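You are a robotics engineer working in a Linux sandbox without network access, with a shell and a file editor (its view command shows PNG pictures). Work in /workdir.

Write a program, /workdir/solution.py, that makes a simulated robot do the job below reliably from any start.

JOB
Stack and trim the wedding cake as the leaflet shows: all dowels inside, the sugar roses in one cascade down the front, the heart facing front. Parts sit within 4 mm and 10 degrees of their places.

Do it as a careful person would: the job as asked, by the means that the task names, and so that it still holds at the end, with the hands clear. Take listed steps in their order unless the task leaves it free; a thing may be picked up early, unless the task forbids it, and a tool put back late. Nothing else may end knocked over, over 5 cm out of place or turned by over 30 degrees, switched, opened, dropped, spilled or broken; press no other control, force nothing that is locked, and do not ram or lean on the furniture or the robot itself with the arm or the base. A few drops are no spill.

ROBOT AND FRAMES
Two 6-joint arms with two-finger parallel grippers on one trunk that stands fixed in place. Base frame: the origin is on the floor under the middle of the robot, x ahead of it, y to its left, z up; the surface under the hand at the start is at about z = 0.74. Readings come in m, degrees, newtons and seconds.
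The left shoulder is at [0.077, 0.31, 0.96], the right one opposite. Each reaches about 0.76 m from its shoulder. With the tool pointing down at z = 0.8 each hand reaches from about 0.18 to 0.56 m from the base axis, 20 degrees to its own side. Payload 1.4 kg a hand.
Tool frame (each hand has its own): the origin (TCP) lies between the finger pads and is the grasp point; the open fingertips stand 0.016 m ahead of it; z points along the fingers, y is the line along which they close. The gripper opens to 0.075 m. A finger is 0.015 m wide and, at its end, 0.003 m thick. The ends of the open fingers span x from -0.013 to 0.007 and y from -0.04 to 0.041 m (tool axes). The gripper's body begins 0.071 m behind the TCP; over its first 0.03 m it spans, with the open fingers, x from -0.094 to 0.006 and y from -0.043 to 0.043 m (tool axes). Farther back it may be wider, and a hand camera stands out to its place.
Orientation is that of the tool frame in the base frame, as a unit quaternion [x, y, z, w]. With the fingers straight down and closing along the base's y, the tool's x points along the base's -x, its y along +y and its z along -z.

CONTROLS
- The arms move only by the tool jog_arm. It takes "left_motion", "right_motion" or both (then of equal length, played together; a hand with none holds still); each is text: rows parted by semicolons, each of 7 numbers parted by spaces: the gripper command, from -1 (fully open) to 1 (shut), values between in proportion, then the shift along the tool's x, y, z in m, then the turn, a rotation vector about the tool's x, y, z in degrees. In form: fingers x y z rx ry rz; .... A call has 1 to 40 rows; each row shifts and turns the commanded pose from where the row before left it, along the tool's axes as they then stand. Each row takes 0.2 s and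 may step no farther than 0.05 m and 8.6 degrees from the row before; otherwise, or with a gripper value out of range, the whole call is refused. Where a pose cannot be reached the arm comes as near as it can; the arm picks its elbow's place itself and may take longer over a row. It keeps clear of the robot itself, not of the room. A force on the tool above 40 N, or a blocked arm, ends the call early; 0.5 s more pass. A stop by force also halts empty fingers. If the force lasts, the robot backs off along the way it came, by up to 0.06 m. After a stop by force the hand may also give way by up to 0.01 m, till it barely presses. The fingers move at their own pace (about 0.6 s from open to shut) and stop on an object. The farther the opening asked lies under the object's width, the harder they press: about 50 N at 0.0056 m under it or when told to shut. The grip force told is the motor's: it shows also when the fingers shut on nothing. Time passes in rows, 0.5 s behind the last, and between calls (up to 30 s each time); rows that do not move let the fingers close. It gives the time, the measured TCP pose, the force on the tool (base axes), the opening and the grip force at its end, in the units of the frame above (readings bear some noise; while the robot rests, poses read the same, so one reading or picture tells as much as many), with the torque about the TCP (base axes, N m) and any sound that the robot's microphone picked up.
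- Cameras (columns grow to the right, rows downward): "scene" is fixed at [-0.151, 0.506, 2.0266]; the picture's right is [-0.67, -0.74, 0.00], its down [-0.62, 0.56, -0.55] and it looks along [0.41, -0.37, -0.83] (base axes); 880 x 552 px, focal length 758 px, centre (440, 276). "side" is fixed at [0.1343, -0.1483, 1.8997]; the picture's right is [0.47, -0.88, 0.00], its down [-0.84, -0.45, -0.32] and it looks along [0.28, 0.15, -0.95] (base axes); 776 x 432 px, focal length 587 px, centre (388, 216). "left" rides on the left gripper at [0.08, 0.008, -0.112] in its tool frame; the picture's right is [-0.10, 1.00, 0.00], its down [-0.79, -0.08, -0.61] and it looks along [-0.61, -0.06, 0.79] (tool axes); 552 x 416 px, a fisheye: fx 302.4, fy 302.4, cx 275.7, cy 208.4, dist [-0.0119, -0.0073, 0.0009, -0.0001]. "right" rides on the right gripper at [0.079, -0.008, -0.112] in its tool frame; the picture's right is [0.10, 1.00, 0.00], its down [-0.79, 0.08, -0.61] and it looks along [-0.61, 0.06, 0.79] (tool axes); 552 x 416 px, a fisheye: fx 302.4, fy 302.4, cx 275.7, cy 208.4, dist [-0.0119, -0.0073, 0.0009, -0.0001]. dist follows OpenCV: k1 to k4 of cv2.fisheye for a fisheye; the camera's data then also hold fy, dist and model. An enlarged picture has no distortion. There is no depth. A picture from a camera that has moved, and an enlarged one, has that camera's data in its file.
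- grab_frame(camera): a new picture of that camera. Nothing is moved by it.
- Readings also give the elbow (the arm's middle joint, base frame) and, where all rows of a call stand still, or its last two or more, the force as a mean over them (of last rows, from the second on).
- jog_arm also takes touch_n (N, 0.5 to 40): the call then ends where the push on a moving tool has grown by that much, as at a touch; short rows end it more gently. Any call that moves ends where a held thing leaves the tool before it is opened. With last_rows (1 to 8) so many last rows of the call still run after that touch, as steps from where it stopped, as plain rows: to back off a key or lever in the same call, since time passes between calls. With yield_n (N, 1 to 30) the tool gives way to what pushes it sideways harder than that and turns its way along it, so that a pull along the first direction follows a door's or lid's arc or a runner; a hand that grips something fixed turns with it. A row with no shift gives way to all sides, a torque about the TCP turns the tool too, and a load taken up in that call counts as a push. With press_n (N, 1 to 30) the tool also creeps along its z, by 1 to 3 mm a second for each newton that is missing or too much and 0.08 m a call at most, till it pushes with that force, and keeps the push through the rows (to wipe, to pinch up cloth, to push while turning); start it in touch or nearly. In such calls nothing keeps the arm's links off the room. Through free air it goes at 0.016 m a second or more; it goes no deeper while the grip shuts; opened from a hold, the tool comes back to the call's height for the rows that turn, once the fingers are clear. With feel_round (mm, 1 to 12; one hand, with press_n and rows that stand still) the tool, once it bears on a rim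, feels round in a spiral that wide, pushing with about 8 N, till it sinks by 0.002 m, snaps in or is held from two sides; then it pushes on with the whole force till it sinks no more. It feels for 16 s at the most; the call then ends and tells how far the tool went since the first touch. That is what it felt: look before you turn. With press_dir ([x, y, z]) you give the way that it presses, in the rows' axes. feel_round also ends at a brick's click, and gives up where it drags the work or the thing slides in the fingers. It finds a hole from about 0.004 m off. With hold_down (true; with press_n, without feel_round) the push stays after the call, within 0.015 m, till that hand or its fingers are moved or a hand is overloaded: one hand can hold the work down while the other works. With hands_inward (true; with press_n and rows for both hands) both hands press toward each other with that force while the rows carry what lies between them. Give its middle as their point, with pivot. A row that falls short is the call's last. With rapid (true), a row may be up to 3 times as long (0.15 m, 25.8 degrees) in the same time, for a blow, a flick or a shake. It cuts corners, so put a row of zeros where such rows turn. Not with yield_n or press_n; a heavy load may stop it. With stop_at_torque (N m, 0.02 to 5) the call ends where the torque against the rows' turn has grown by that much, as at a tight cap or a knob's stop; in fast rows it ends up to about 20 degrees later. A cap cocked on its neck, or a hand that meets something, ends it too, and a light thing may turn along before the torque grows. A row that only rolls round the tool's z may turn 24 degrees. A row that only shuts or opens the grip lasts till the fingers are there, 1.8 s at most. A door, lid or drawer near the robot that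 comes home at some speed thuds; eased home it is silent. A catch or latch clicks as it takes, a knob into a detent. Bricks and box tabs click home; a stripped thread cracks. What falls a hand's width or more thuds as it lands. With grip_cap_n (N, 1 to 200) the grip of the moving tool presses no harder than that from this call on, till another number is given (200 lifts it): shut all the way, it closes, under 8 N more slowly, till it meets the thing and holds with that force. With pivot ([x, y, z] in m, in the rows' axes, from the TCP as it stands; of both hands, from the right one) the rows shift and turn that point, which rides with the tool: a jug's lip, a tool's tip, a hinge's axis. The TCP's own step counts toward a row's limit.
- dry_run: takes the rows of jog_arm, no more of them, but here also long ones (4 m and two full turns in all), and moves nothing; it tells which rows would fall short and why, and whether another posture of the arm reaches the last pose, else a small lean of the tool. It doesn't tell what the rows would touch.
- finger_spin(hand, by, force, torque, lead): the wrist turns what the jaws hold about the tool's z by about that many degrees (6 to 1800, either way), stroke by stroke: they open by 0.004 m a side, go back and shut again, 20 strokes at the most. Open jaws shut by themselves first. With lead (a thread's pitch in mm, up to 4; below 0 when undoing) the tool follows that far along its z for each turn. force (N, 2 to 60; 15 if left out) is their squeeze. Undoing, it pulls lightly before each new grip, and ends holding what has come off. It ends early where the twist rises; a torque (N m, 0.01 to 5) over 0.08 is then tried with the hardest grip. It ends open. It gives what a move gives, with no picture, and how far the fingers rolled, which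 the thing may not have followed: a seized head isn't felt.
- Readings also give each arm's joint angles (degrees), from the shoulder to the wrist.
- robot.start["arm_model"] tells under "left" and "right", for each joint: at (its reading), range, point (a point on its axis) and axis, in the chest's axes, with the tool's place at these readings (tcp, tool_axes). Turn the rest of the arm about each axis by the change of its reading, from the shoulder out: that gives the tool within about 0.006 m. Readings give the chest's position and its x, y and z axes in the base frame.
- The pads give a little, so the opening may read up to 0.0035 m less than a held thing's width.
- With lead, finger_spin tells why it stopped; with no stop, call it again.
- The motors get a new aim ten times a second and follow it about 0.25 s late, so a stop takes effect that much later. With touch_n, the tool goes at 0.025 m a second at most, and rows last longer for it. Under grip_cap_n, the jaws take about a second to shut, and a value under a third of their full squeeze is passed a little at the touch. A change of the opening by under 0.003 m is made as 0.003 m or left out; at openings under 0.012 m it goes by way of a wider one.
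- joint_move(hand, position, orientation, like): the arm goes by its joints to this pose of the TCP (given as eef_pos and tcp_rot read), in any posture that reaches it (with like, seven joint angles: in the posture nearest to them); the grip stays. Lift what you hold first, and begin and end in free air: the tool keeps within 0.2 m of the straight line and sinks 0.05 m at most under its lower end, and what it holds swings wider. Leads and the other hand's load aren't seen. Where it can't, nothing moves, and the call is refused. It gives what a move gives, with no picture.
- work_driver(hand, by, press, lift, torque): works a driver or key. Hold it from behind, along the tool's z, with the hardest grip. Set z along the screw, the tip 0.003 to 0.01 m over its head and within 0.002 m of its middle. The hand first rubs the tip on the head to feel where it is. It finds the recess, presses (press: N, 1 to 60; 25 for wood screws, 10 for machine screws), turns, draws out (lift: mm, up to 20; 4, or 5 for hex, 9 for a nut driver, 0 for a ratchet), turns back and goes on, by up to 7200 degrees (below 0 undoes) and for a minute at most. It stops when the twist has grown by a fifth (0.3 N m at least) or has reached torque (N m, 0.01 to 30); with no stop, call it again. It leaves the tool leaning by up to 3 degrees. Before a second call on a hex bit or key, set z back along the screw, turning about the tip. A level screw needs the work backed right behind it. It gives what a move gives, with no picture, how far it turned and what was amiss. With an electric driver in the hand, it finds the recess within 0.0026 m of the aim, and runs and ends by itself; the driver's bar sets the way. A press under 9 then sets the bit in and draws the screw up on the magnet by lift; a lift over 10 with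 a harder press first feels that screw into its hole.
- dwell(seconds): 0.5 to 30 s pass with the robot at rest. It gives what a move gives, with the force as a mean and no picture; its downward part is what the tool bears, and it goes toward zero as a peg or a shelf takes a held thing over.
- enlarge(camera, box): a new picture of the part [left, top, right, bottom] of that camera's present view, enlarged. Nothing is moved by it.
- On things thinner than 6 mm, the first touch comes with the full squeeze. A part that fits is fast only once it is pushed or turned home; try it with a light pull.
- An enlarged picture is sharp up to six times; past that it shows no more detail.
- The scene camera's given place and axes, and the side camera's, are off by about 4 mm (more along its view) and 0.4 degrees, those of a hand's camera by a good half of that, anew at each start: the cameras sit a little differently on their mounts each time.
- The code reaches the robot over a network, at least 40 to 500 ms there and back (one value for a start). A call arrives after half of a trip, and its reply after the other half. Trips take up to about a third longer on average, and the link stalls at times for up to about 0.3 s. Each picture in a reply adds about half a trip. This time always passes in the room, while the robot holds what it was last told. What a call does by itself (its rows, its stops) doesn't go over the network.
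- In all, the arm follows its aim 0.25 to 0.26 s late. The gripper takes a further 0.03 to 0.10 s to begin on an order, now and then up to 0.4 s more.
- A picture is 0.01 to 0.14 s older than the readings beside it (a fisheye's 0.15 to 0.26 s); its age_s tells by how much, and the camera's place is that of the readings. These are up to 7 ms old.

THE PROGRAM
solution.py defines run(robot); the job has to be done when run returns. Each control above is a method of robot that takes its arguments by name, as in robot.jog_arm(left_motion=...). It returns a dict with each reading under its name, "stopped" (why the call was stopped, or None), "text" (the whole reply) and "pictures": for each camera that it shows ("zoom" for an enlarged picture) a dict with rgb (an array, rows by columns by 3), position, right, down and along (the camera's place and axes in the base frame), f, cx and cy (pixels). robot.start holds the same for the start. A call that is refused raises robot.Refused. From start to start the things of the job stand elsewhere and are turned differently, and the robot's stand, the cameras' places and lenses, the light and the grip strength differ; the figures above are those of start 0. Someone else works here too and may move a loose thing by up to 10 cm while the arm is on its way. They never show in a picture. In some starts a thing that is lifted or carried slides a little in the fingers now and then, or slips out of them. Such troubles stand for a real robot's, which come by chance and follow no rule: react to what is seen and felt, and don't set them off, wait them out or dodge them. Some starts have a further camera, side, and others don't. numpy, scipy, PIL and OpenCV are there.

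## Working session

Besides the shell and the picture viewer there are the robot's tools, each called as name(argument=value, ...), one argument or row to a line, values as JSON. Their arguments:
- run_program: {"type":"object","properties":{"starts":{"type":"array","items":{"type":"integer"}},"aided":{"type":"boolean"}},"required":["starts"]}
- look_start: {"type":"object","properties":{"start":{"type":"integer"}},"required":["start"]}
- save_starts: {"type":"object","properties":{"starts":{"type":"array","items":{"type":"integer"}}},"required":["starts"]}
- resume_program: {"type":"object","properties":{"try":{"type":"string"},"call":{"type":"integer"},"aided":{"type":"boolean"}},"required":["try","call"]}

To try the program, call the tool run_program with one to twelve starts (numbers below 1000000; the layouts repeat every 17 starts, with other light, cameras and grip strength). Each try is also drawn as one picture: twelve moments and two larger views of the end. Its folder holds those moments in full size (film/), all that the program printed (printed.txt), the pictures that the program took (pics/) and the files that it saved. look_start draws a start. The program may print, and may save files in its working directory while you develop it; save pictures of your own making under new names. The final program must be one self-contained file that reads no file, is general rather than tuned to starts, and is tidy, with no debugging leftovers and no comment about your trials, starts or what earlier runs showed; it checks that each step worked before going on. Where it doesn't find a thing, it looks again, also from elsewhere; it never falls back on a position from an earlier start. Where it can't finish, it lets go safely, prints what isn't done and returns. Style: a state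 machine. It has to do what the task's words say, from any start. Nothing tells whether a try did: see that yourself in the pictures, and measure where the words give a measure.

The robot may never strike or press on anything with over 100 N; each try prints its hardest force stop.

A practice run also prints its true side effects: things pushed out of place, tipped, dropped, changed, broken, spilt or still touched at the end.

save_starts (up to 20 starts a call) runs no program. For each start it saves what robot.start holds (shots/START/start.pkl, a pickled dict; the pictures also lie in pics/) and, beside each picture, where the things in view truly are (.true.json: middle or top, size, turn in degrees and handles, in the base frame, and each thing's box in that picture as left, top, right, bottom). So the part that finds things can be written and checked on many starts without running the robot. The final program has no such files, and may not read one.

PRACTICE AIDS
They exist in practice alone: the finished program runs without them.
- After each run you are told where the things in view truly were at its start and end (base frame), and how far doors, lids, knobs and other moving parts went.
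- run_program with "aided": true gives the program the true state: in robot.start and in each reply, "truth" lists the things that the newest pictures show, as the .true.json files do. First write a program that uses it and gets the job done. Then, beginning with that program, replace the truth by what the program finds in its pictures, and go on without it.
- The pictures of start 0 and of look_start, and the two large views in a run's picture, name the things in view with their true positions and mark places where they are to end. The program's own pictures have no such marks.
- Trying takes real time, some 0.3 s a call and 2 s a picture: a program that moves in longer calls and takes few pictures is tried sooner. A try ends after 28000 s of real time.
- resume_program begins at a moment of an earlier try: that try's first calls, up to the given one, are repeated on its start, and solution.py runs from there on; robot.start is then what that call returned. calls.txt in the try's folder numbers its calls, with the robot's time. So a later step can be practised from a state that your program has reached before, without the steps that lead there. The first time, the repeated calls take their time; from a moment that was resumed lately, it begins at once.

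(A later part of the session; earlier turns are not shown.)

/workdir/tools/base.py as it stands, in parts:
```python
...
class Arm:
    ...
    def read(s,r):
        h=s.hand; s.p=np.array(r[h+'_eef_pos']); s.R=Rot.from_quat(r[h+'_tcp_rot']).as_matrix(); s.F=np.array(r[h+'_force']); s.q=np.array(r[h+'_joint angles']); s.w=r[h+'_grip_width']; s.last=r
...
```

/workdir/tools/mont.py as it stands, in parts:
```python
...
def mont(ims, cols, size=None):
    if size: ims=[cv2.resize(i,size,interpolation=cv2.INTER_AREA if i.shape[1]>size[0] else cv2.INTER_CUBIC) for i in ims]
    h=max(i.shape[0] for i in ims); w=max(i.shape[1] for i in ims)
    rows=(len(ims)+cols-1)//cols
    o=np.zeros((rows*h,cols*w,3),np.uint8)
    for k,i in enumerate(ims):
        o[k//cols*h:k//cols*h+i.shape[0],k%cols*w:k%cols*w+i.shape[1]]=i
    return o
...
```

View /workdir/my/m1.png

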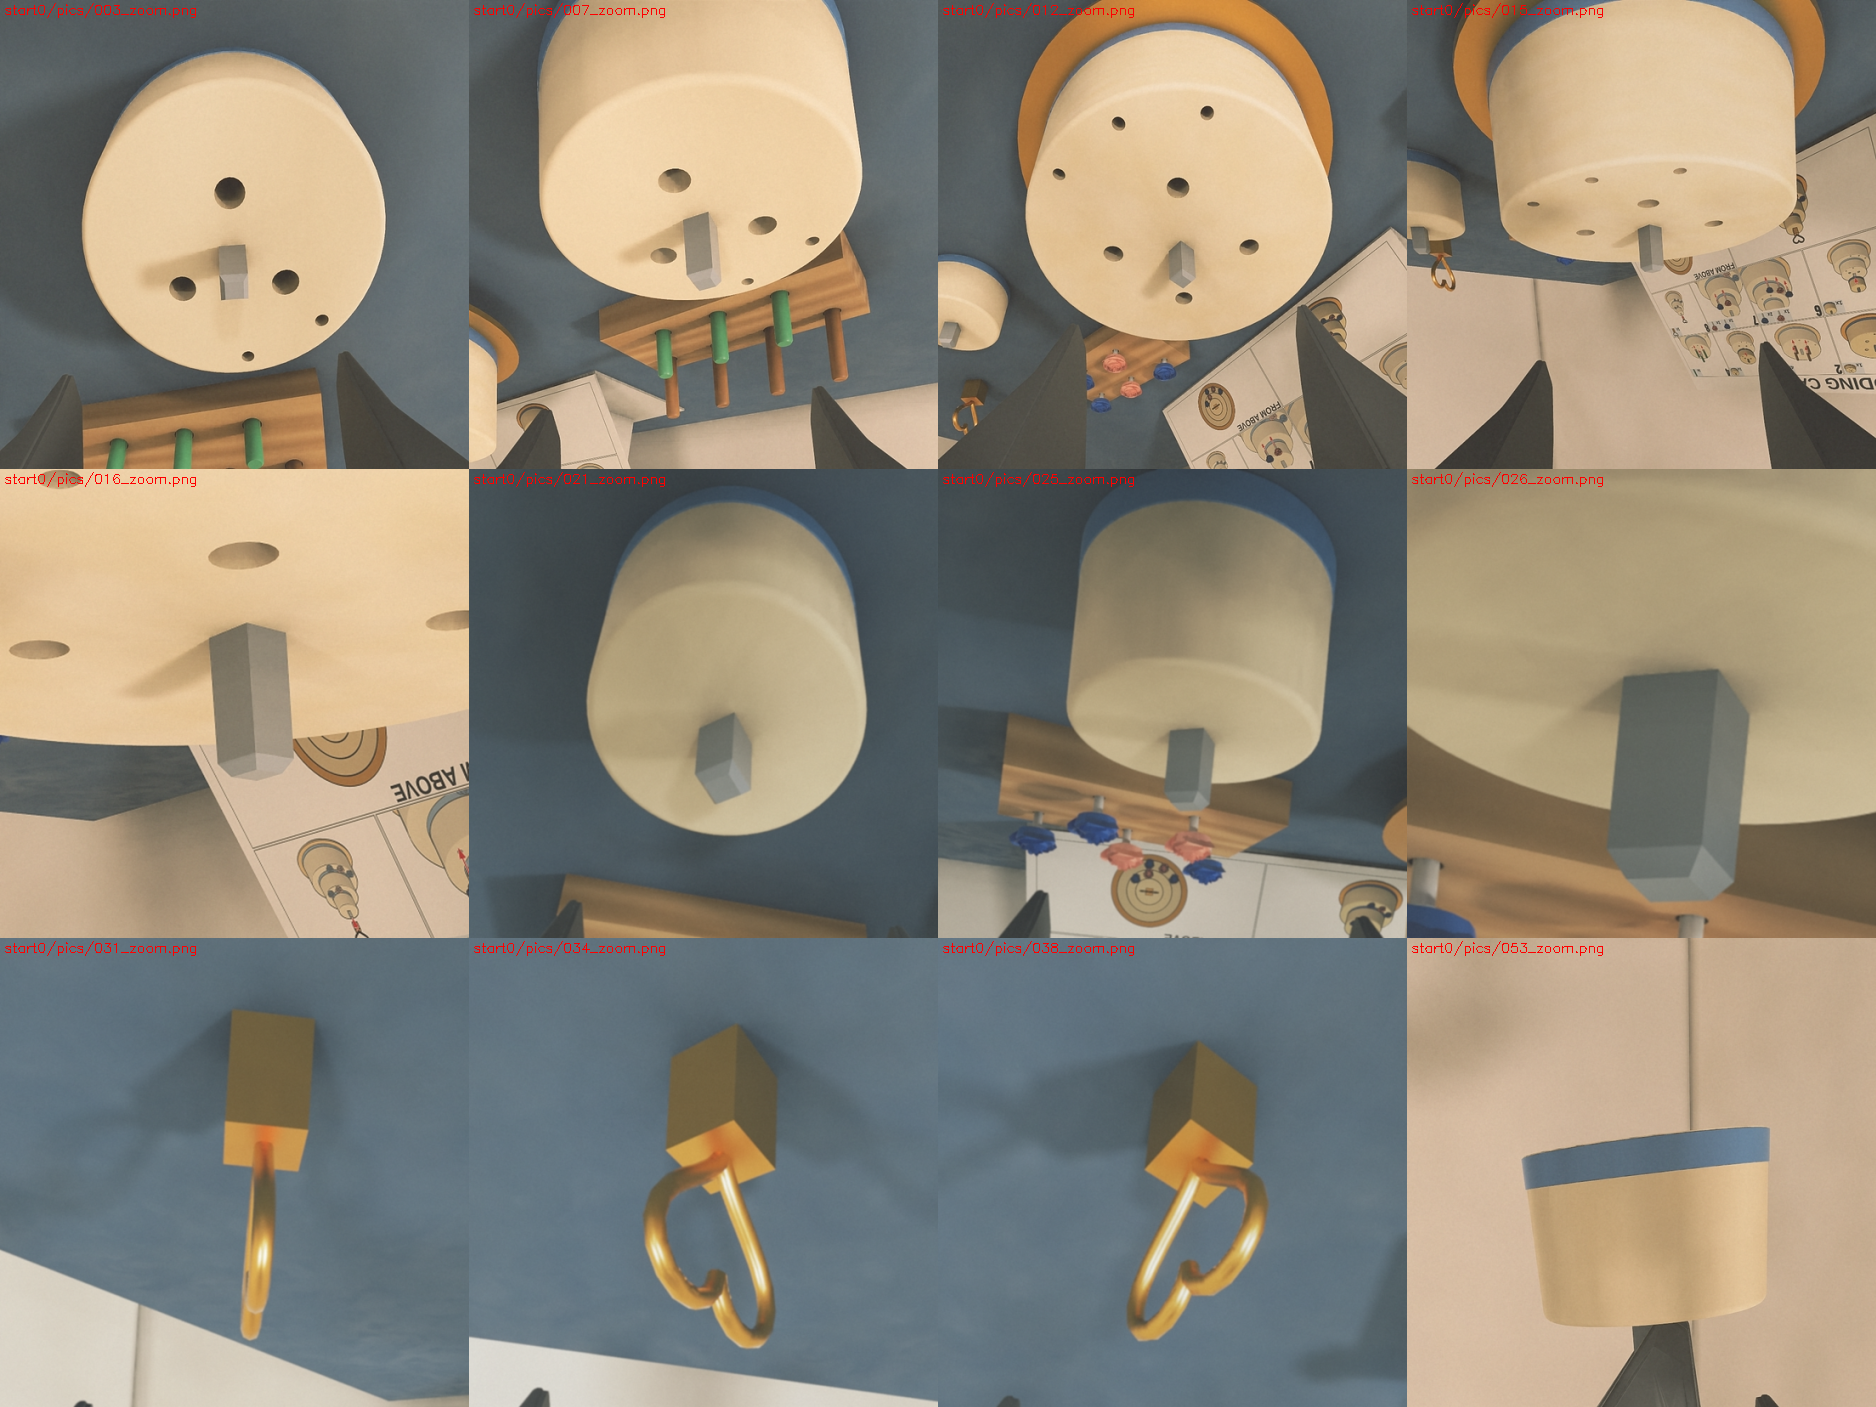

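View /workdir/my/m2.png

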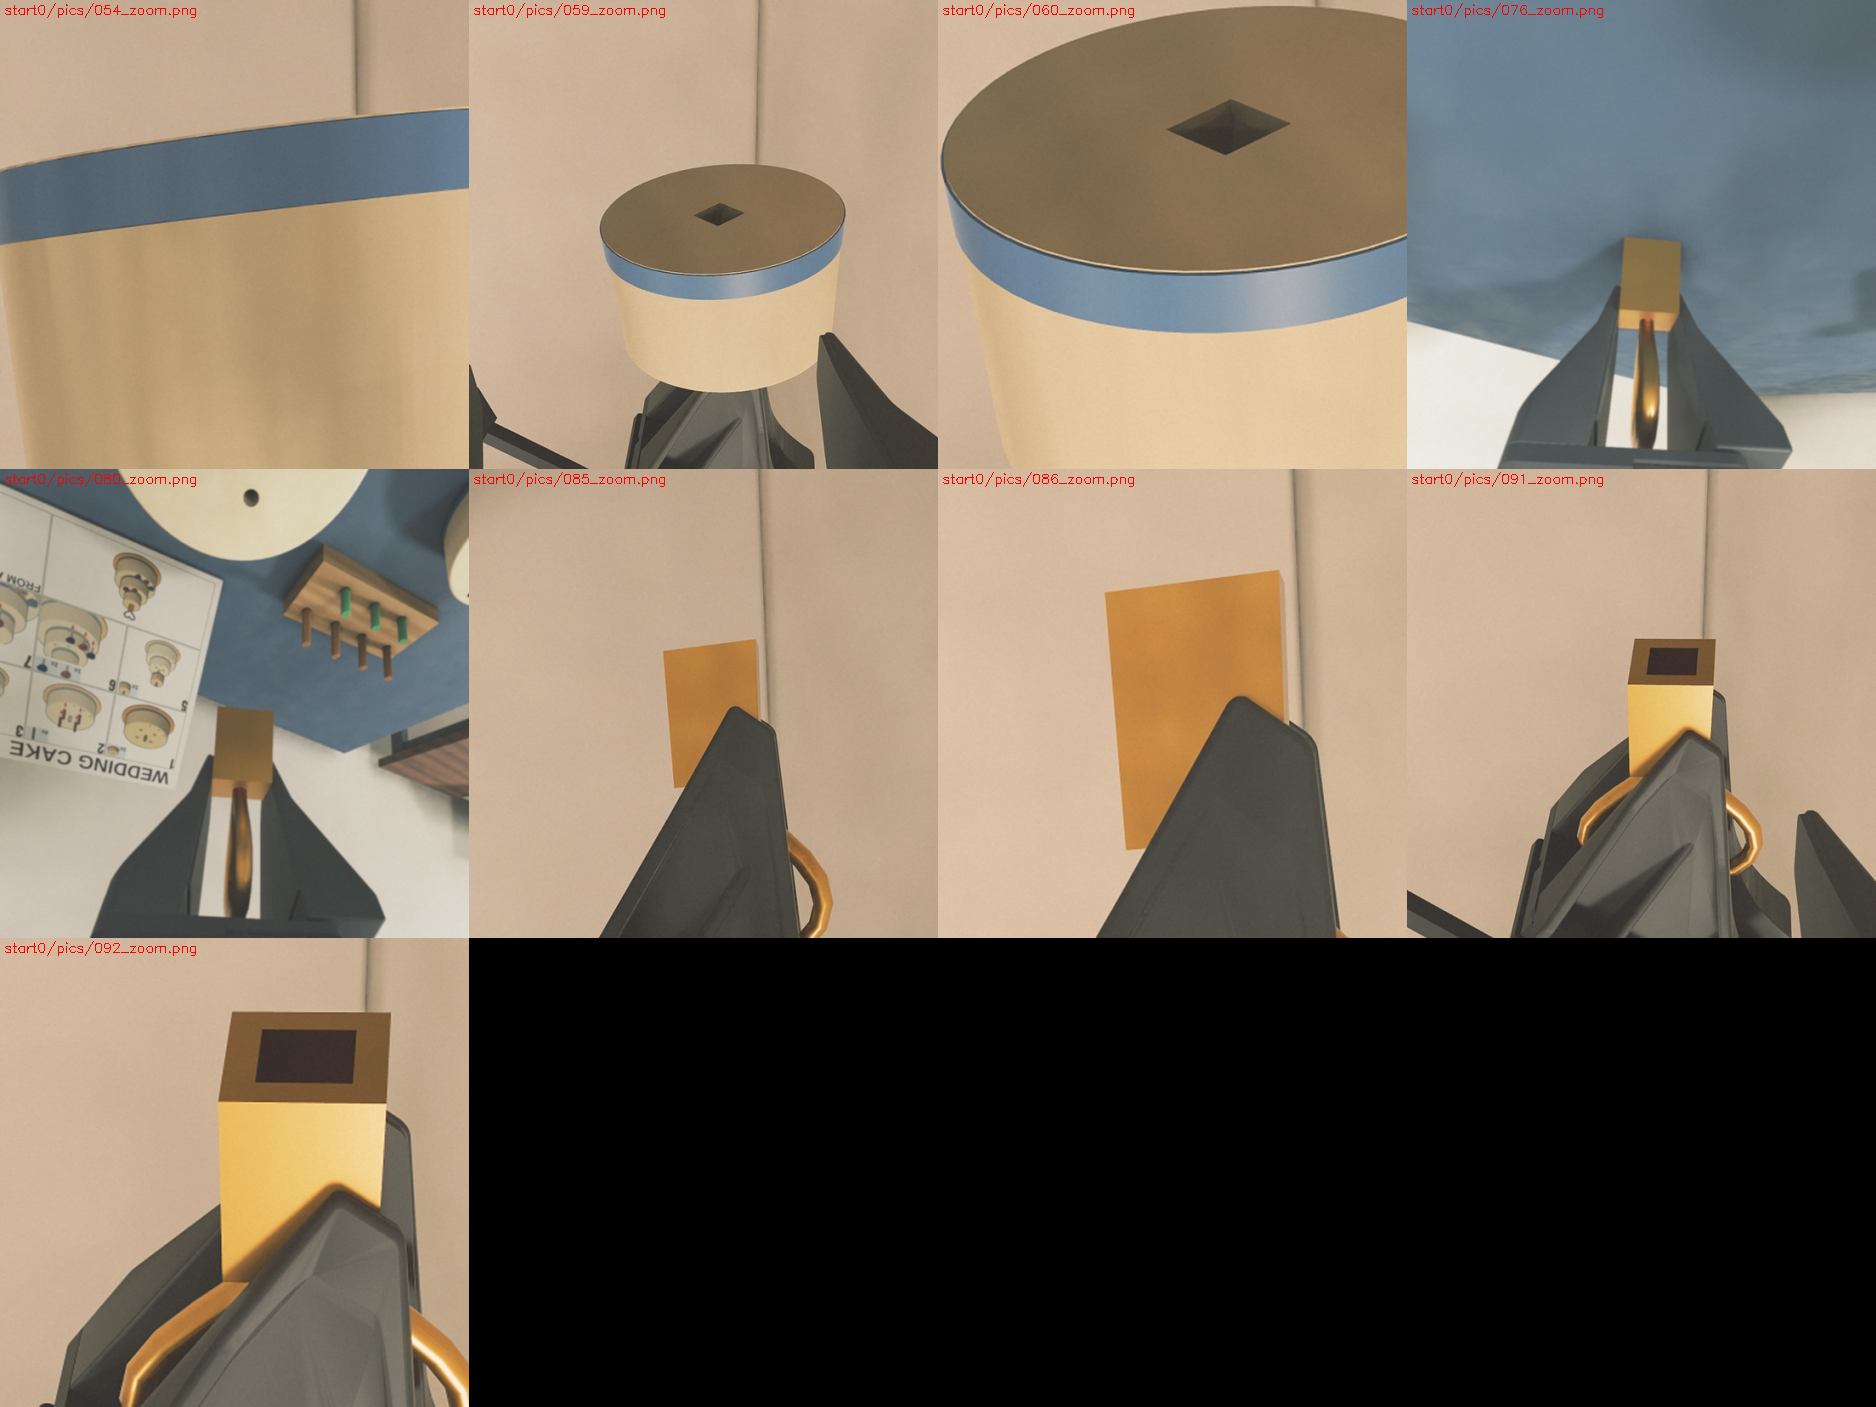

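```bash
mkdir -p /workdir/src && cd /workdir && cat > src/a_geom.py <<'EOF'
import cv2
import numpy as np
from scipy.spatial import ConvexHull
from scipy.spatial.transform import Rotation

# ----------------------------------------------------------------------------------------------
# Geometry (metres and degrees; a pose is a 4 x 4 matrix)
# ----------------------------------------------------------------------------------------------
UP = np.array([0.0, 0.0, 1.0])


def pose(position=(0, 0, 0), axes=None):
    matrix = np.eye(4)
    matrix[:3, 3] = position
    if axes is not None:
        matrix[:3, :3] = axes
    return matrix


def turned(vector):
    """The rotation matrix of a rotation vector in degrees."""
    return cv2.Rodrigues(np.radians(np.asarray(vector, float)))[0]


def turn_of(axes):
    """The rotation vector in degrees of a rotation matrix."""
    return np.degrees(Rotation.from_matrix(axes).as_rotvec())


def upright(position, yaw=0.0):
    return pose(position, turned(UP * yaw))


def inverse(matrix):
    return pose(-matrix[:3, :3].T @ matrix[:3, 3], matrix[:3, :3].T)


def carry(matrix, points):
    return np.asarray(points, float) @ matrix[:3, :3].T + matrix[:3, 3]


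def yaw_of(matrix):
    return np.degrees(np.arctan2(matrix[1, 0] - matrix[0, 1], matrix[0, 0] + matrix[1, 1]))


def tilt_of(matrix):
    return np.degrees(np.arccos(np.clip(matrix[2, 2], -1, 1)))


def wrap(angle, period=360):
    return (angle + period / 2) % period - period / 2


def polar(radius, angle, z=0.0):
    angle = np.radians(angle)
    return np.stack(np.broadcast_arrays(radius * np.cos(angle), radius * np.sin(angle), z), -1)


def length(vector):
    return np.linalg.norm(vector, axis=-1)


def unit(vector):
    return vector / np.maximum(length(vector), 1e-12)[..., None]

EOF
cat > src/b_view.py <<'EOF'

# ----------------------------------------------------------------------------------------------
# Pictures
# ----------------------------------------------------------------------------------------------
class View:
    """A picture together with the camera that took it."""

    def __init__(self, picture):
        self.rgb = np.ascontiguousarray(picture["rgb"])
        self.size = np.array(self.rgb.shape[1::-1])
        self.eye = np.array(picture["position"], float)
        u, _, v = np.linalg.svd(np.array([picture["right"], picture["down"], picture["along"]], float))
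        self.axes = u @ v
        self.f = picture["f"]
        self.centre = np.array([picture["cx"], picture["cy"]]) - 0.5
        self.fisheye = picture["dist"] if picture.get("model") == "fisheye" else None
        smooth = cv2.GaussianBlur(self.rgb.astype(np.float32), (0, 0), 0.8)
        red, green, blue = cv2.split(np.log(smooth + 20))
        self.tones = cv2.merge([(red + green + blue) / 3, red - green, (red + green) / 2 - blue])

    def project(self, points):
        """Pixels of points given in the base frame."""
        local = (points - self.eye) @ self.axes.T
        if self.fisheye is None:
            return self.centre + self.f * local[..., :2] / np.maximum(local[..., 2:], 1e-3)
        aside = np.maximum(length(local[..., :2]), 1e-9)
        angle = np.arctan2(aside, local[..., 2])
        bent = angle * np.polyval([*self.fisheye[::-1], 1], np.minimum(angle, 1.4) ** 2)
        return self.centre + self.f * local[..., :2] * (bent / aside)[..., None]

    def shows(self, pixels, margin=2):
        inside = np.all((pixels > margin) & (pixels < self.size - 1 - margin), -1)
        if self.fisheye is not None:
            inside &= length(pixels - self.centre) < 1.04 * self.f - margin
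        return inside

    @staticmethod
    def sample(image, pixels):
        grid = pixels.astype(np.float32).reshape(pixels.shape[0], -1, 2)
        values = cv2.remap(image, grid, None, cv2.INTER_LINEAR, borderMode=cv2.BORDER_REPLICATE)
        return values.reshape(*pixels.shape[:-1], -1)

EOF
cat > src/c_model.py <<'EOF'

# ----------------------------------------------------------------------------------------------
# Models of the things: convex solids and holes
# ----------------------------------------------------------------------------------------------
class Solid:
    """The convex hull of some points. Its outline counts as an edge with the given weight."""

    def __init__(self, points, colour=None, weight=1.0):
        self.points = np.asarray(points, float).reshape(-1, 3)
        self.colour, self.weight = colour, weight
        self.planes = np.unique(ConvexHull(self.points).equations.round(7), axis=0)
        self.middle = (self.points.min(0) + self.points.max(0)) / 2
        self.radius = length(self.points - self.middle).max()

    def entry(self, eye, rays):
        """How far along each unit ray the solid begins; infinite where the ray misses it."""
        distance = np.full(len(rays), np.inf)
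        near = length(np.cross(rays, self.middle - eye)) < self.radius
        if near.any():
            rate = rays[near] @ self.planes[:, :3].T
            rate[rate == 0] = 1e-12
            cross = -(self.planes[:, :3] @ eye + self.planes[:, 3]) / rate
            enters = np.where(rate < 0, cross, -np.inf).max(1)
            leaves = np.where(rate > 0, cross, np.inf).min(1)
            distance[near] = np.where((enters < leaves) & (enters > 0), enters, np.inf)
        return distance

    def outline(self, eye):
        """The corners of the silhouette as it is seen from the eye."""
        along = unit(self.middle - eye)
        across = unit(np.cross(along, [0.31, 0.53, 0.79]))
        local = (self.points - eye) @ np.array([across, np.cross(along, across), along]).T
        flat = 1000 * local[:, :2] / np.maximum(local[:, 2:], 1e-4)
        return self.points[cv2.convexHull(flat.astype(np.float32), returnPoints=False)[:, 0]]


def lathe(profile, at=(0, 0, 0), sides=48):
    """The points of a round body; the profile lists (radius, height)."""
    angles = np.arange(sides) * 360 / sides
    return np.concatenate([polar(radius / np.cos(np.pi / sides) ** 0.7, angles, z) for radius, z in profile]) + at


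def square(profile, depth=None):
    """The points of a body with corners; the profile lists (width, height)."""
    return np.array([[sx * width / 2, sy * (depth or width) / 2, z]
                     for width, z in profile for sx in (-1, 1) for sy in (-1, 1)])


def along_loop(corners, spacing, least=12):
    """Evenly spaced points on a closed line, and the line's direction at them."""
    closed = np.vstack([corners, corners[:1]])
    way = np.concatenate([[0], np.cumsum(length(np.diff(closed, axis=0)))])
    count = max(least, int(way[-1] / spacing))
    steps = (np.arange(count) + 0.5) * way[-1] / count
    piece = np.searchsorted(way, steps) - 1
    direction = unit(closed[piece + 1] - closed[piece])
    return closed[piece] + direction * (steps - way[piece])[:, None], direction


class Model:
    """Solids, and closed lines drawn on them (the rims of holes, the edges of faces)."""

    def __init__(self, solids=(), lines=()):
        self.solids, self.lines = list(solids), list(lines)

    def __add__(self, other):
        return Model(self.solids + other.solids, self.lines + other.lines)

    def moved(self, matrix, weight=1.0):
        return Model([Solid(carry(matrix, s.points), s.colour, s.weight * weight) for s in self.solids],
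                     [(carry(matrix, line), w * weight) for line, w in self.lines])

    def entry(self, eye, rays):
        return np.min([solid.entry(eye, rays) for solid in self.solids], 0)

    def edges(self, eye, spacing):
        """Points on the edges that the eye sees, the edges' direction there, and their weights."""
        loops = [(solid.outline(eye), solid.weight, solid) for solid in self.solids if solid.weight]
        loops += [(line, weight, None) for line, weight in self.lines if weight]
        parts = [along_loop(line, spacing) for line, _, _ in loops]
        points, directions = (np.concatenate(column) for column in zip(*parts))
        owner = np.repeat(np.arange(len(loops)), [len(part[0]) for part in parts])
        rays, distance = unit(points - eye), length(points - eye)
        seen = np.ones(len(points), bool)
        for solid in self.solids:
            own = np.array([loop[2] is solid for loop in loops])[owner]
            seen &= own | (solid.entry(eye, rays) > distance - 0.0006)
        return points[seen], directions[seen], np.array([loop[1] for loop in loops])[owner][seen]

EOF
cat > tools/v1.py <<'EOF'
import json,glob,pickle,time,os,sys
for f in ['a_geom','b_view','c_model']: exec(open('/workdir/src/%s.py'%f).read())
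sys.path.insert(0,'/workdir/tools'); from mont import mont
np.set_printoptions(precision=4,suppress=True,linewidth=200)
def load(f):
    d=json.load(open(f.replace('.png','.json'))); d['rgb']=cv2.imread(f)[:,:,::-1]; return View(d)
def measure(view,P,D,reach):
    uv=view.project(P); t=unit(view.project(P+1e-4*D)-uv); n=t[:,::-1]*[1,-1]
    k=np.arange(-reach-2,reach+3)
    pr=sum(view.sample(view.tones,uv[:,None]+k[None,:,None]*n[:,None]+s*t[:,None]) for s in (-1.5,0,1.5))/3
    g=length(pr[:,2:]-pr[:,:-2]); 
    peak=(g[:,1:-1]>=g[:,2:])&(g[:,1:-1]>g[:,:-2])
    kk=k[2:-2]; sc=np.where(peak,np.minimum(g[:,1:-1],0.2+0.2*g[:,1:-1])*np.exp(-0.5*(kk/(0.7*reach))**2),0)
    i=sc.argmax(1); r=np.arange(len(i)); a,b,c=g[r,i],g[r,i+1],g[r,i+2]
    off=kk[i]+np.clip(0.5*(a-c)/np.minimum(a-2*b+c,-1e-9),-.5,.5)
    ok=(sc.max(1)>0)&view.shows(uv)&view.shows(uv+off[:,None]*n)
    return uv,n,off,np.where(ok,np.clip((b-0.015)/0.06,0,1),0)
def fit0(view,model,T,reaches=(24,16,10,6,4,3,3),sig=(0.02,0.02,0.02,5,5,5),mask=None):
    T0=T.copy(); 
    for reach in reaches:
        eye=carry(inverse(T),view.eye); X,D,W=model.edges(eye,5*length(eye)/view.f)
        P=carry(T,X); uv,n,off,st=measure(view,P,D@T[:3,:3].T,reach)
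        J=np.zeros((len(P),6)); 
        for i in range(3):
            e=np.eye(3)[i]; J[:,i]=((view.project(P+1e-5*e)-uv)*n).sum(1)/1e-5
        J[:,3:]=np.cross(P-T[:3,3],J[:,:3])*np.pi/180
        x0=np.concatenate([T[:3,3]-T0[:3,3],turn_of(T[:3,:3]@T0[:3,:3].T)]); A=np.diag(1/np.array(sig)**2)
        d=np.zeros(6)
        for s in np.geomspace(reach,max(0.5,reach/6),6):
            w=W*st/(1+((off-J@d)/s)**2)**2/s**2*0.25
            d=np.linalg.solve(J.T@(J*w[:,None])+A,J.T@(w*off)-A@x0)
        T=pose(T[:3,3]+d[:3],turned(d[3:])@T[:3,:3])
    res=off-J@d; vis=view.shows(uv)
    return T,dict(q=np.sum(W*vis*(st>0.2)*(abs(res)<1.2))/max(1e-9,np.sum(W*vis)),X=X,uv=uv+off[:,None]*n,n=n,w=w,res=res,W=W,st=st)
def draw(view,model,T,info=None,sc=1):
    im=cv2.resize(view.rgb[:,:,::-1],None,fx=sc,fy=sc,interpolation=cv2.INTER_CUBIC)
    eye=carry(inverse(T),view.eye); X,D,W=model.edges(eye,5*length(eye)/view.f)
    for u in view.project(carry(T,X)): 
        if abs(u).max()<5000: cv2.circle(im,tuple(np.round(((u+.5)*sc-.5)*16).astype(int)),14,(0,0,255),-1,cv2.LINE_AA,4)
    if info: cv2.putText(im,info,(4,14),0,0.5,(0,255,0),1)
    return im
def tier(R,H,holes,pegh=0.028,peg=0.012,ch=(0.002,0.003),rr=0.004,rib=0.010,board=None,ribr=0.0004):
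    prof=[(R,-H+rib)]+[(R-rr+rr*np.cos(a),-rr+rr*np.sin(a)) for a in np.radians([0,30,60,90])]
    S=[Solid(lathe(prof,sides=72),'cream'),Solid(square([(peg,0),(peg,pegh-ch[1]),(peg-2*ch[0],pegh)]),'grey'),Solid(lathe([(R+ribr,-H),(R+ribr,-H+rib)],sides=72),'blue',0.3)]
    if board: S.append(Solid(lathe([(board[0],-H),(board[0],-H-board[1])],sides=72),'gold',0.5))
    return Model(S,[(lathe([(d/2,0)],polar(r,a),24),2.0) for r,a,d in holes])
LH=[(0.046,a,0.0132) for a in (45,135,-135,-45)]+[(0.088,a,0.007) for a in (124,154,184)]
MH=[(0.029,a,0.0132) for a in (0,120,-120)]+[(0.056,a,0.007) for a in (187,234)]
EOF
cat > tools/t1.py <<'EOF'
exec(open('/workdir/tools/v1.py').read())
Lg=tier(0.1,0.1,LH,board=(0.118,0.01)); Md=tier(0.07,0.064,MH); Sm=tier(0.0425,0.052,[])
ims=[]
for n,m,T in [(3,Md,upright([0.388,0.21,0.804],180)),(7,Md,upright([0.388,0.21,0.804],180)),(12,Lg,upright([0.45,-0.1,0.852])),(15,Lg,upright([0.45,-0.1,0.852])),(21,Sm,upright([0.375,-0.352,0.792],-57)),(25,Sm,upright([0.375,-0.352,0.792],-57))]:
    v=load('runs/014_start0/pics/%03d_zoom.png'%n); t=time.time(); T1,i=fit0(v,m,T,(60,40,24,16,10,6,4,3,3))
    print(n,(T1[:3,3]-T[:3,3])*1000,turn_of(T1[:3,:3]@T[:3,:3].T),i['q'],time.time()-t); ims.append(draw(v,m,T1))
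cv2.imwrite('my/m1.png',mont(ims,3))
EOF
python3 tools/t1.py
```

```text
3 [-8.7197  2.5746 -1.027 ] [ 0.8209  2.6694 -1.8136] 0.8882978723404256 0.04140138626098633
7 [ -6.4138   4.0514 -12.4914] [ 1.4158  2.3424 -1.4421] 0.8480357562926369 0.03850555419921875
12 [-10.361   13.9508  -9.0222] [ 2.1551  2.64   -2.0543] 0.7778185151237397 0.05533790588378906
15 [-1.1807  6.3688  1.9505] [2.1851 0.9356 3.1127] 0.45939982347749336 0.046391963958740234
21 [-6.3947  4.622   1.5604] [ 0.4371 -1.6514 -6.2614] 0.6197021764032075 0.03216242790222168
25 [-5.4006  3.8573 -3.2416] [ 1.1206 -0.7473 -3.795 ] 0.5588332780908187 0.030047893524169922
```

View /workdir/my/m1.png

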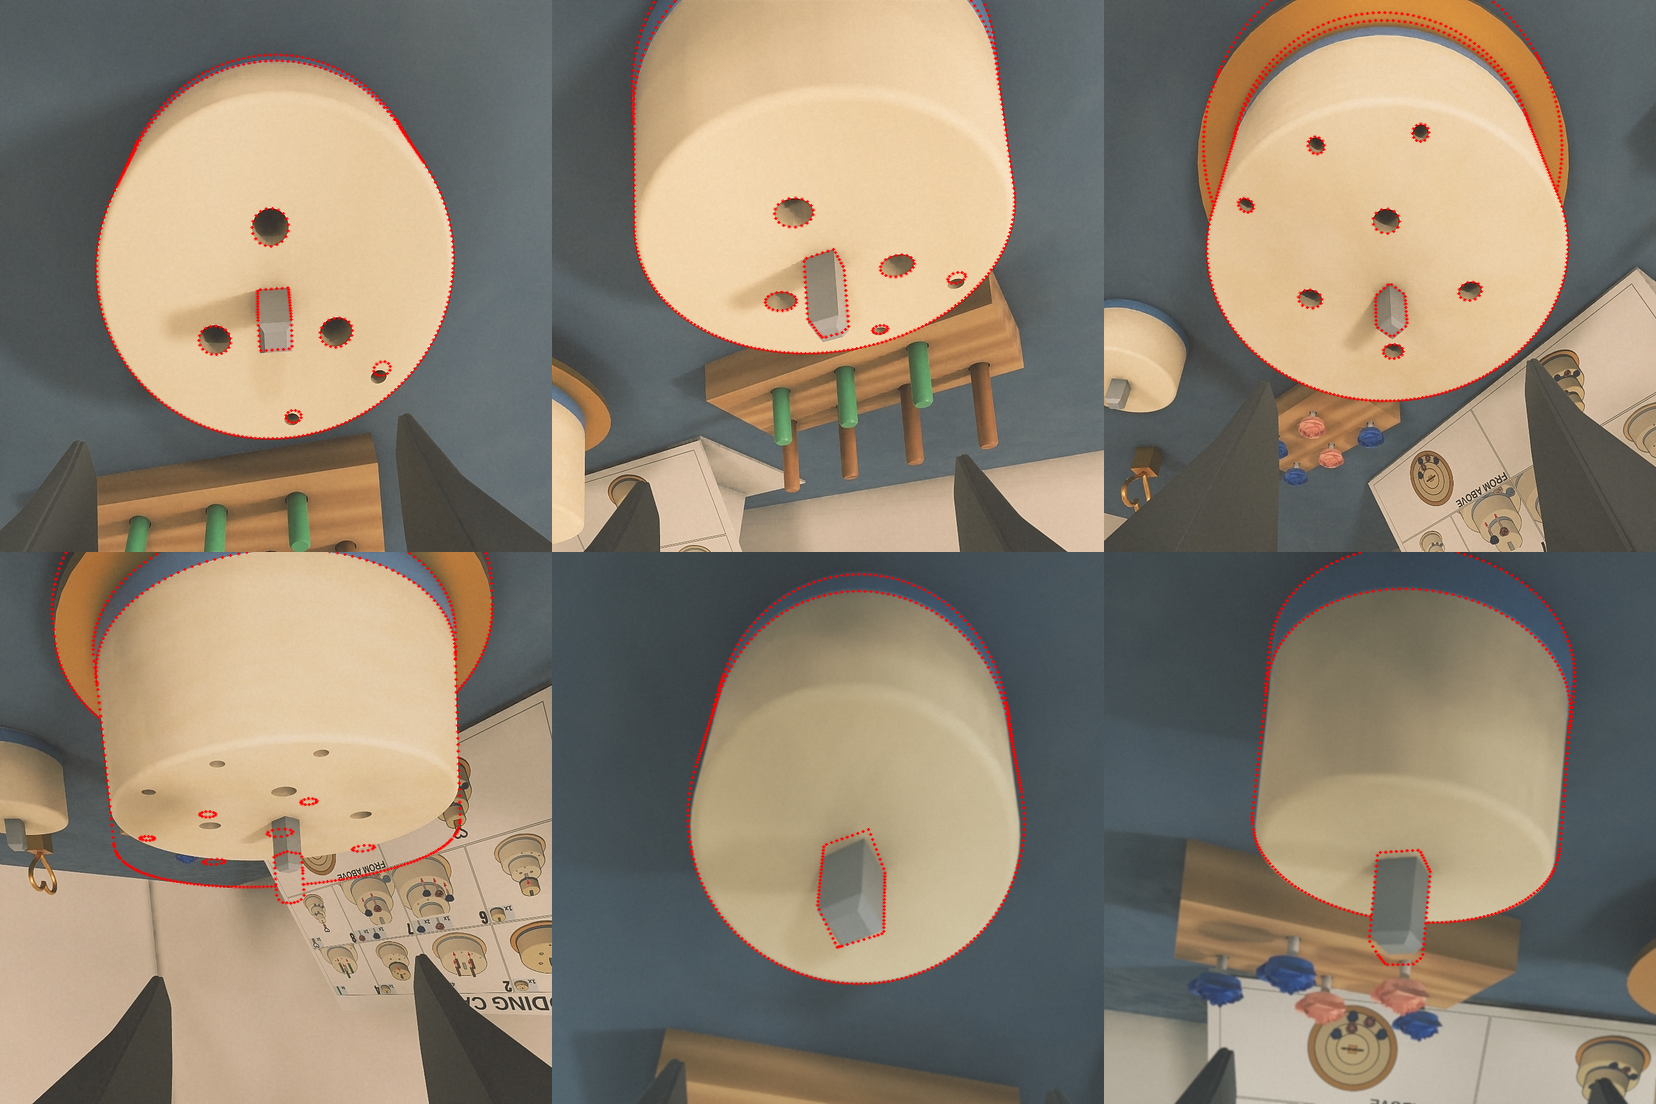

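```bash
cd /workdir && cat >> tools/v1.py <<'EOF'
from scipy.spatial import cKDTree
def refine(make,par,free,shots,rounds=4,reach0=16,sig=(0.02,0.02,0.02,5,5,5)):
    """shots: list of [view,T]; joint Gauss-Newton over model parameters and poses"""
    par=dict(par)
    for rnd in range(rounds):
        m=make(par); ms={k:make({**par,k:par[k]+free[k]}) for k in free}; H=np.zeros((len(free),)*2); b=np.zeros(len(free)); qs=[]
        reach=max(3,int(reach0/1.6**rnd))
        for s in shots:
            v=s[0]; T,i=fit0(v,m,s[1],(reach,reach,max(3,reach*2//3)) if rnd<rounds-2 else (4,3,3),sig); s[1]=T; qs.append(i['q'])
            eye=carry(inverse(T),v.eye); sp=length(eye)/v.f
            X,D,W=m.edges(eye,5*sp); P=carry(T,X); uv,n,off,st=measure(v,P,D@T[:3,:3].T,reach)
            J=np.zeros((len(P),6))
            for k in range(3): J[:,k]=((v.project(P+1e-5*np.eye(3)[k])-uv)*n).sum(1)/1e-5
            J[:,3:]=np.cross(P-T[:3,3],J[:,:3])*np.pi/180
            K=np.zeros((len(P),len(free)))
            for k,name in enumerate(free):
                X2,D2,_=ms[name].edges(eye,1.0*sp); d,j=cKDTree(X2).query(X); u2=v.project(carry(T,X2[j])); t2=unit(v.project(carry(T,X2[j]+1e-4*D2[j]))-u2); n2=t2[:,::-1]*[1,-1]
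                c=(n2*n).sum(1); K[:,k]=np.where((abs(c)>0.9)&(length(u2-uv)<2.5),((u2-uv)*n2).sum(1)/np.where(abs(c)>0.5,c,1),0)
            sc=max(0.6,reach/3); w=W*st/(1+(off/sc)**2)**2
            A=J.T@(J*w[:,None])+np.diag(1/np.array(sig)**2); B=J.T@(K*w[:,None])
            H+=K.T@(K*w[:,None])-B.T@np.linalg.solve(A,B); b+=K.T@(w*off)-B.T@np.linalg.solve(A,J.T@(w*off))
        d=np.linalg.solve(H+0.02*np.eye(len(b)),b)
        for k,name in enumerate(free): par[name]+=d[k]*free[name]
    print({k:round(float(par[k]),2) for k in free},np.round(qs,2)); return par
EOF
cat > tools/t1.py <<'EOF'
exec(open('/workdir/tools/v1.py').read())
def mk(p):
    g=lambda k:p.get(k,0)/1000
    holes=[(g('rd'),a,g('dd')) for a in p['da']]+[(g('rr'),p[k],g('dr')) for k in ('a1','a2','a3') if k in p]
    return tier(g('R'),g('H'),holes,g('ph'),g('pw'),(g('c1'),g('c2')),g('round'),g('rib'),(g('bR'),g('bH')) if 'bR' in p else None)
com=dict(ph=25,pw=12,c1=2,c2=3,round=4,rib=10); cf=dict(H=.3,ph=.3,pw=.3,c1=.3,c2=.3,round=.5,rib=.3); hf=dict(rd=.3,dd=.3,rr=.3,dr=.3,a1=.3,a2=.3)
V=lambda n,r='014_start0':load('runs/%s/pics/%03d_zoom.png'%(r,n))
ims=[]
def job(par,free,sh):
    for s in sh: s[1]=fit0(s[0],mk(par),s[1],(60,40,24,16,10))[0]
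    par=refine(mk,par,free,sh,9,12)
    for s in sh[:2]: ims.append(draw(s[0],mk(par),s[1]))
job(dict(com,R=100,H=85,rd=46,dd=13.2,rr=88,dr=7,a1=124,a2=154,a3=184,da=(45,135,-135,-45),bR=118,bH=25),dict(cf,**hf,a3=.3,bR=.3,bH=.3),[[V(n),upright([0.44,-0.086,0.843])] for n in (12,15)])
job(dict(com,R=70,H=66,rd=29,dd=13.2,rr=57,dr=7,a1=187,a2=230,da=(0,120,-120)),dict(cf,**hf),[[V(n),upright([0.38,0.213,0.80],180)] for n in (3,7)])
job(dict(com,R=42.5,H=55,da=()),cf,[[V(n),upright([0.37,-0.348,0.792],-60)] for n in (21,25)])
cv2.imwrite('my/m1.png',mont(ims,3))
EOF
python3 tools/t1.py
```

```text
{'H': 79.72, 'ph': 27.37, 'pw': 11.99, 'c1': 4.96, 'c2': 0.33, 'round': 2.86, 'rib': -1.45, 'rd': 45.98, 'dd': 12.77, 'rr': 87.94, 'dr': 6.43, 'a1': 123.99, 'a2': 154.0, 'a3': 184.02, 'bR': 117.92, 'bH': 20.63} [0.97 0.96]
{'H': 61.09, 'ph': 29.91, 'pw': 12.01, 'c1': 1.96, 'c2': 3.24, 'round': 2.93, 'rib': 9.22, 'rd': 28.99, 'dd': 12.95, 'rr': 57.97, 'dr': 6.34, 'a1': 185.99, 'a2': 230.01} [0.98 0.99]
{'H': 55.31, 'ph': 23.87, 'pw': 11.96, 'c1': 1.99, 'c2': 3.01, 'round': 2.91, 'rib': 9.69} [0.99 0.99]
```

View /workdir/my/m1.png

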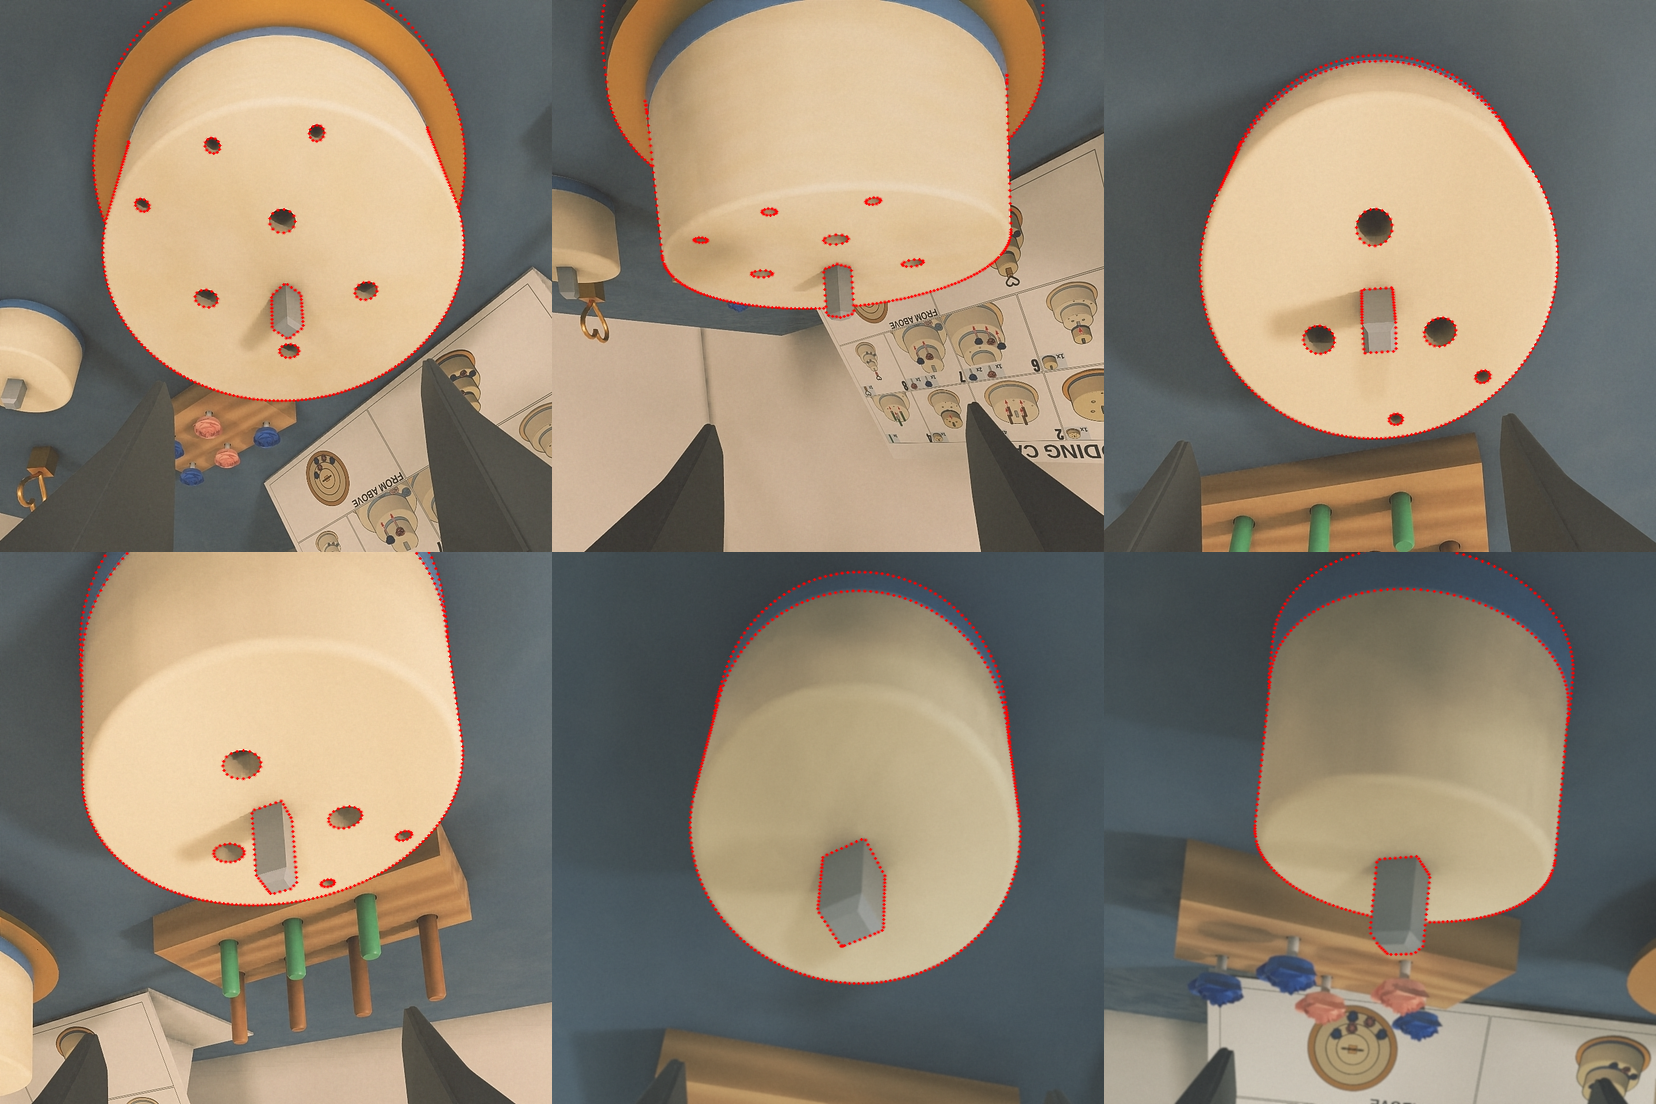

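```bash
cd /workdir && cat > tools/t2.py <<'EOF'
exec(open('/workdir/tools/t1.py').read().split("job(dict")[0])
job(dict(com,ph=30,round=3,R=100,H=80,rd=46,dd=13,rr=88,dr=6.5,a1=124,a2=154,a3=184,da=(45,135,-135,-45),bR=118,bH=6),dict(H=.3,ph=.3,rib=.3,bR=.3,bH=.3),[[V(n),upright([0.44,-0.086,0.843])] for n in (12,15)])
L=pickle.load(open('runs/005_start0/log.pkl','rb'))
for x in L[:14]: print(x['hand'],np.round(x['qc'],1),x['q'],x['pic'] is not None)
L=pickle.load(open('runs/006_start0/log.pkl','rb'))
for x in L[:14]: print(x['hand'],x['j'],np.round(x['qc'],1),x['q'],x['pic'] is not None)
EOF
python3 tools/t2.py; tail -25 runs/005_start0/solution.py
```

```text
{'H': 79.92, 'ph': 29.82, 'rib': 10.04, 'bR': 118.06, 'bH': 0.19} [1. 1.]
left [-46.2  41.3  64.   39.8   0.6  -0.9] [46.1 40.   0.  65.  39.5 91.3  1.5] True
left [-45.8  41.4  63.9  39.4   0.4  -0.9] [46.  40.8  0.  64.1 39.7 91.2  1.2] True
left [-46.6  41.4  63.7  39.3   0.3  -1. ] [46.4 40.7  0.  64.2 39.3 90.7  1.2] True
left [-46.4  41.5  63.7  39.8   0.2  -0.9] [46.4 40.7  0.  64.2 39.6 90.8  1.1] True
left [-46.1  41.5  63.6  39.5   0.2  -0.8] [46.3 40.7  0.  64.2 39.2 90.8  1. ] True
left [-46.4  41.4  63.6  39.7   0.3  -0.7] [46.4 40.7  0.  64.2 39.2 90.8  1. ] True
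left [-46.6  41.4  63.8  40.2   0.   -0.1] [46.5 40.7  0.  64.3 39.6 90.4  0.3] True
left [-46.1  41.5  63.9  40.    0.6   0.6] [46.4 40.7  0.  64.3 39.7 90.6 -0.3] True
left [-45.6  41.7  64.   39.6   0.6   0.6] [46.  40.8  0.  64.3 39.7 90.5 -0.6] True
left [-46.1  41.7  64.   39.9   0.3  -0. ] [46.3 40.8  0.  64.5 39.8 90.4 -0.4] True
left [-46.6  40.9  65.1  39.4   0.7  -0.6] [46.5 40.7  0.  64.7 39.6 90.6  0. ] True
left [-44.9  41.8  65.2  37.2   0.8   0.3] [45.3 40.9  0.  65.2 37.9 90.6 -0.2] True
left [-44.2  41.3  65.4  36.4   0.1   1.5] [44.5 40.8  0.  65.3 37.1 90.5 -1.2] True
left [-44.6  42.5  65.2  36.5  -0.2  -0.7] [44.8 41.2  0.  65.7 36.6 90.4  0.4] True
left 0 [-46.3  41.4  59.2  44.4   0.7  -1. ] [46.2 40.6  0.  59.6 44.4 91.2  1.3] True
left 0 [-46.4  41.4  59.2  44.4   0.7  -1. ] [46.3 40.6  0.  59.6 44.3 91.2  1.3] False
left 0 [-46.5  41.4  59.2  44.4   0.7  -1. ] [46.4 40.6  0.  59.6 44.3 91.2  1.3] False
left 0 [-46.6  41.4  59.2  44.4   0.7  -1. ] [46.5 40.6  0.  59.7 44.3 91.2  1.1] True
left 0 [-46.7  41.4  59.2  44.4   0.7  -1. ] [46.7 40.6  0.  59.7 44.3 91.2  1.1] False
left 0 [-46.8  41.4  59.2  44.4   0.7  -1. ] [46.8 40.6  0.  59.7 44.3 91.2  1.1] False
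left 0 [-46.9  41.4  59.2  44.4   0.7  -1. ] [46.9 40.6  0.  59.7 44.3 91.2  1.1] True
left 0 [-47.   41.4  59.2  44.4   0.7  -1. ] [46.9 40.6  0.  59.7 44.3 91.2  1.1] False
left 0 [-47.1  41.4  59.2  44.4   0.7  -1. ] [47.  40.6  0.  59.7 44.3 91.2  1.1] False
left 0 [-47.2  41.4  59.2  44.4   0.7  -1. ] [47.3 40.6  0.  59.7 44.3 91.2  1.1] True
left 0 [-47.3  41.4  59.2  44.4   0.7  -1. ] [47.4 40.6  0.  59.7 44.3 91.2  1.1] False
left 0 [-47.4  41.4  59.2  44.4   0.7  -1. ] [47.4 40.6  0.  59.7 44.3 91.2  1.1] False
left 0 [-47.5  41.4  59.2  44.4   0.7  -1. ] [47.5 40.5  0.  59.7 44.3 90.8  1.1] True
left 0 [-47.6  41.4  59.2  44.4   0.7  -1. ] [47.6 40.6  0.  59.7 44.3 90.9  1.1] False
    r=np.array([np.cos(az),np.sin(az),0]); n=np.array([-r[1],r[0],0]); u=np.array([0,0,1.])
    D=lambda a: np.sin(a)*r+np.cos(a)*u
    phi=sh+el+wr
    w=np.array([0.06,0.3*SIDE[hand],0.96])+0.02*r+0.26404*D(sh)+0.25225*D(sh+el)+0.0738*D(phi)
    z=np.cos(beta)*D(phi)+np.sin(beta)*n; ax=np.cos(phi)*r-np.sin(phi)*u
    x=np.cos(roll)*ax+np.sin(roll)*np.cross(z,ax); R=np.array([x,np.cross(z,x),z]).T
    return w+R@np.array([0.044,0,0.1664]),R
def run(robot):
    log=[]
    for hand,sg in (('left',1),('right',-1)):
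        L=Arm(robot,hand); rng=np.random.default_rng(0)
        home=(L.cp.copy(),L.cR.copy())
        az=-45 if sg>0 else 30
        L.go([0.33,0.2*sg,1.05],tool_axes(-20*sg,30))
        P=np.array([0.44,-0.095,0.93]); R=tool_axes(az,35)
        L.go(P,R); q0=ik(hand,P,R)[0]; q=q0.copy()
        for k in range(90):
            sc=[0.3,1,2][(k//10)%3]
            q=q0+(q-q0)*0.8+rng.normal(0,1,6)*sc*np.array([1,0.6,0.6,1,1,1.5])
            q[1:3]=np.clip(q[1:3],q0[1:3]-4,q0[1:3]+1.5)
            p,R=fk(hand,q); L.go(p,R,n=[1,3][k//45])
            pic=robot.grab_frame(camera=hand)['pictures'][hand] if k<45 else None
            log.append(dict(hand=hand,qc=q.copy(),p=L.p,R=L.R,q=L.q,F=L.F,pic=pic,t=L.last['time']))
        L.go([0.33,0.2*sg,1.05],tool_axes(-20*sg,30)); L.go(*home)
    pickle.dump(log,open('log.pkl','wb'))
```

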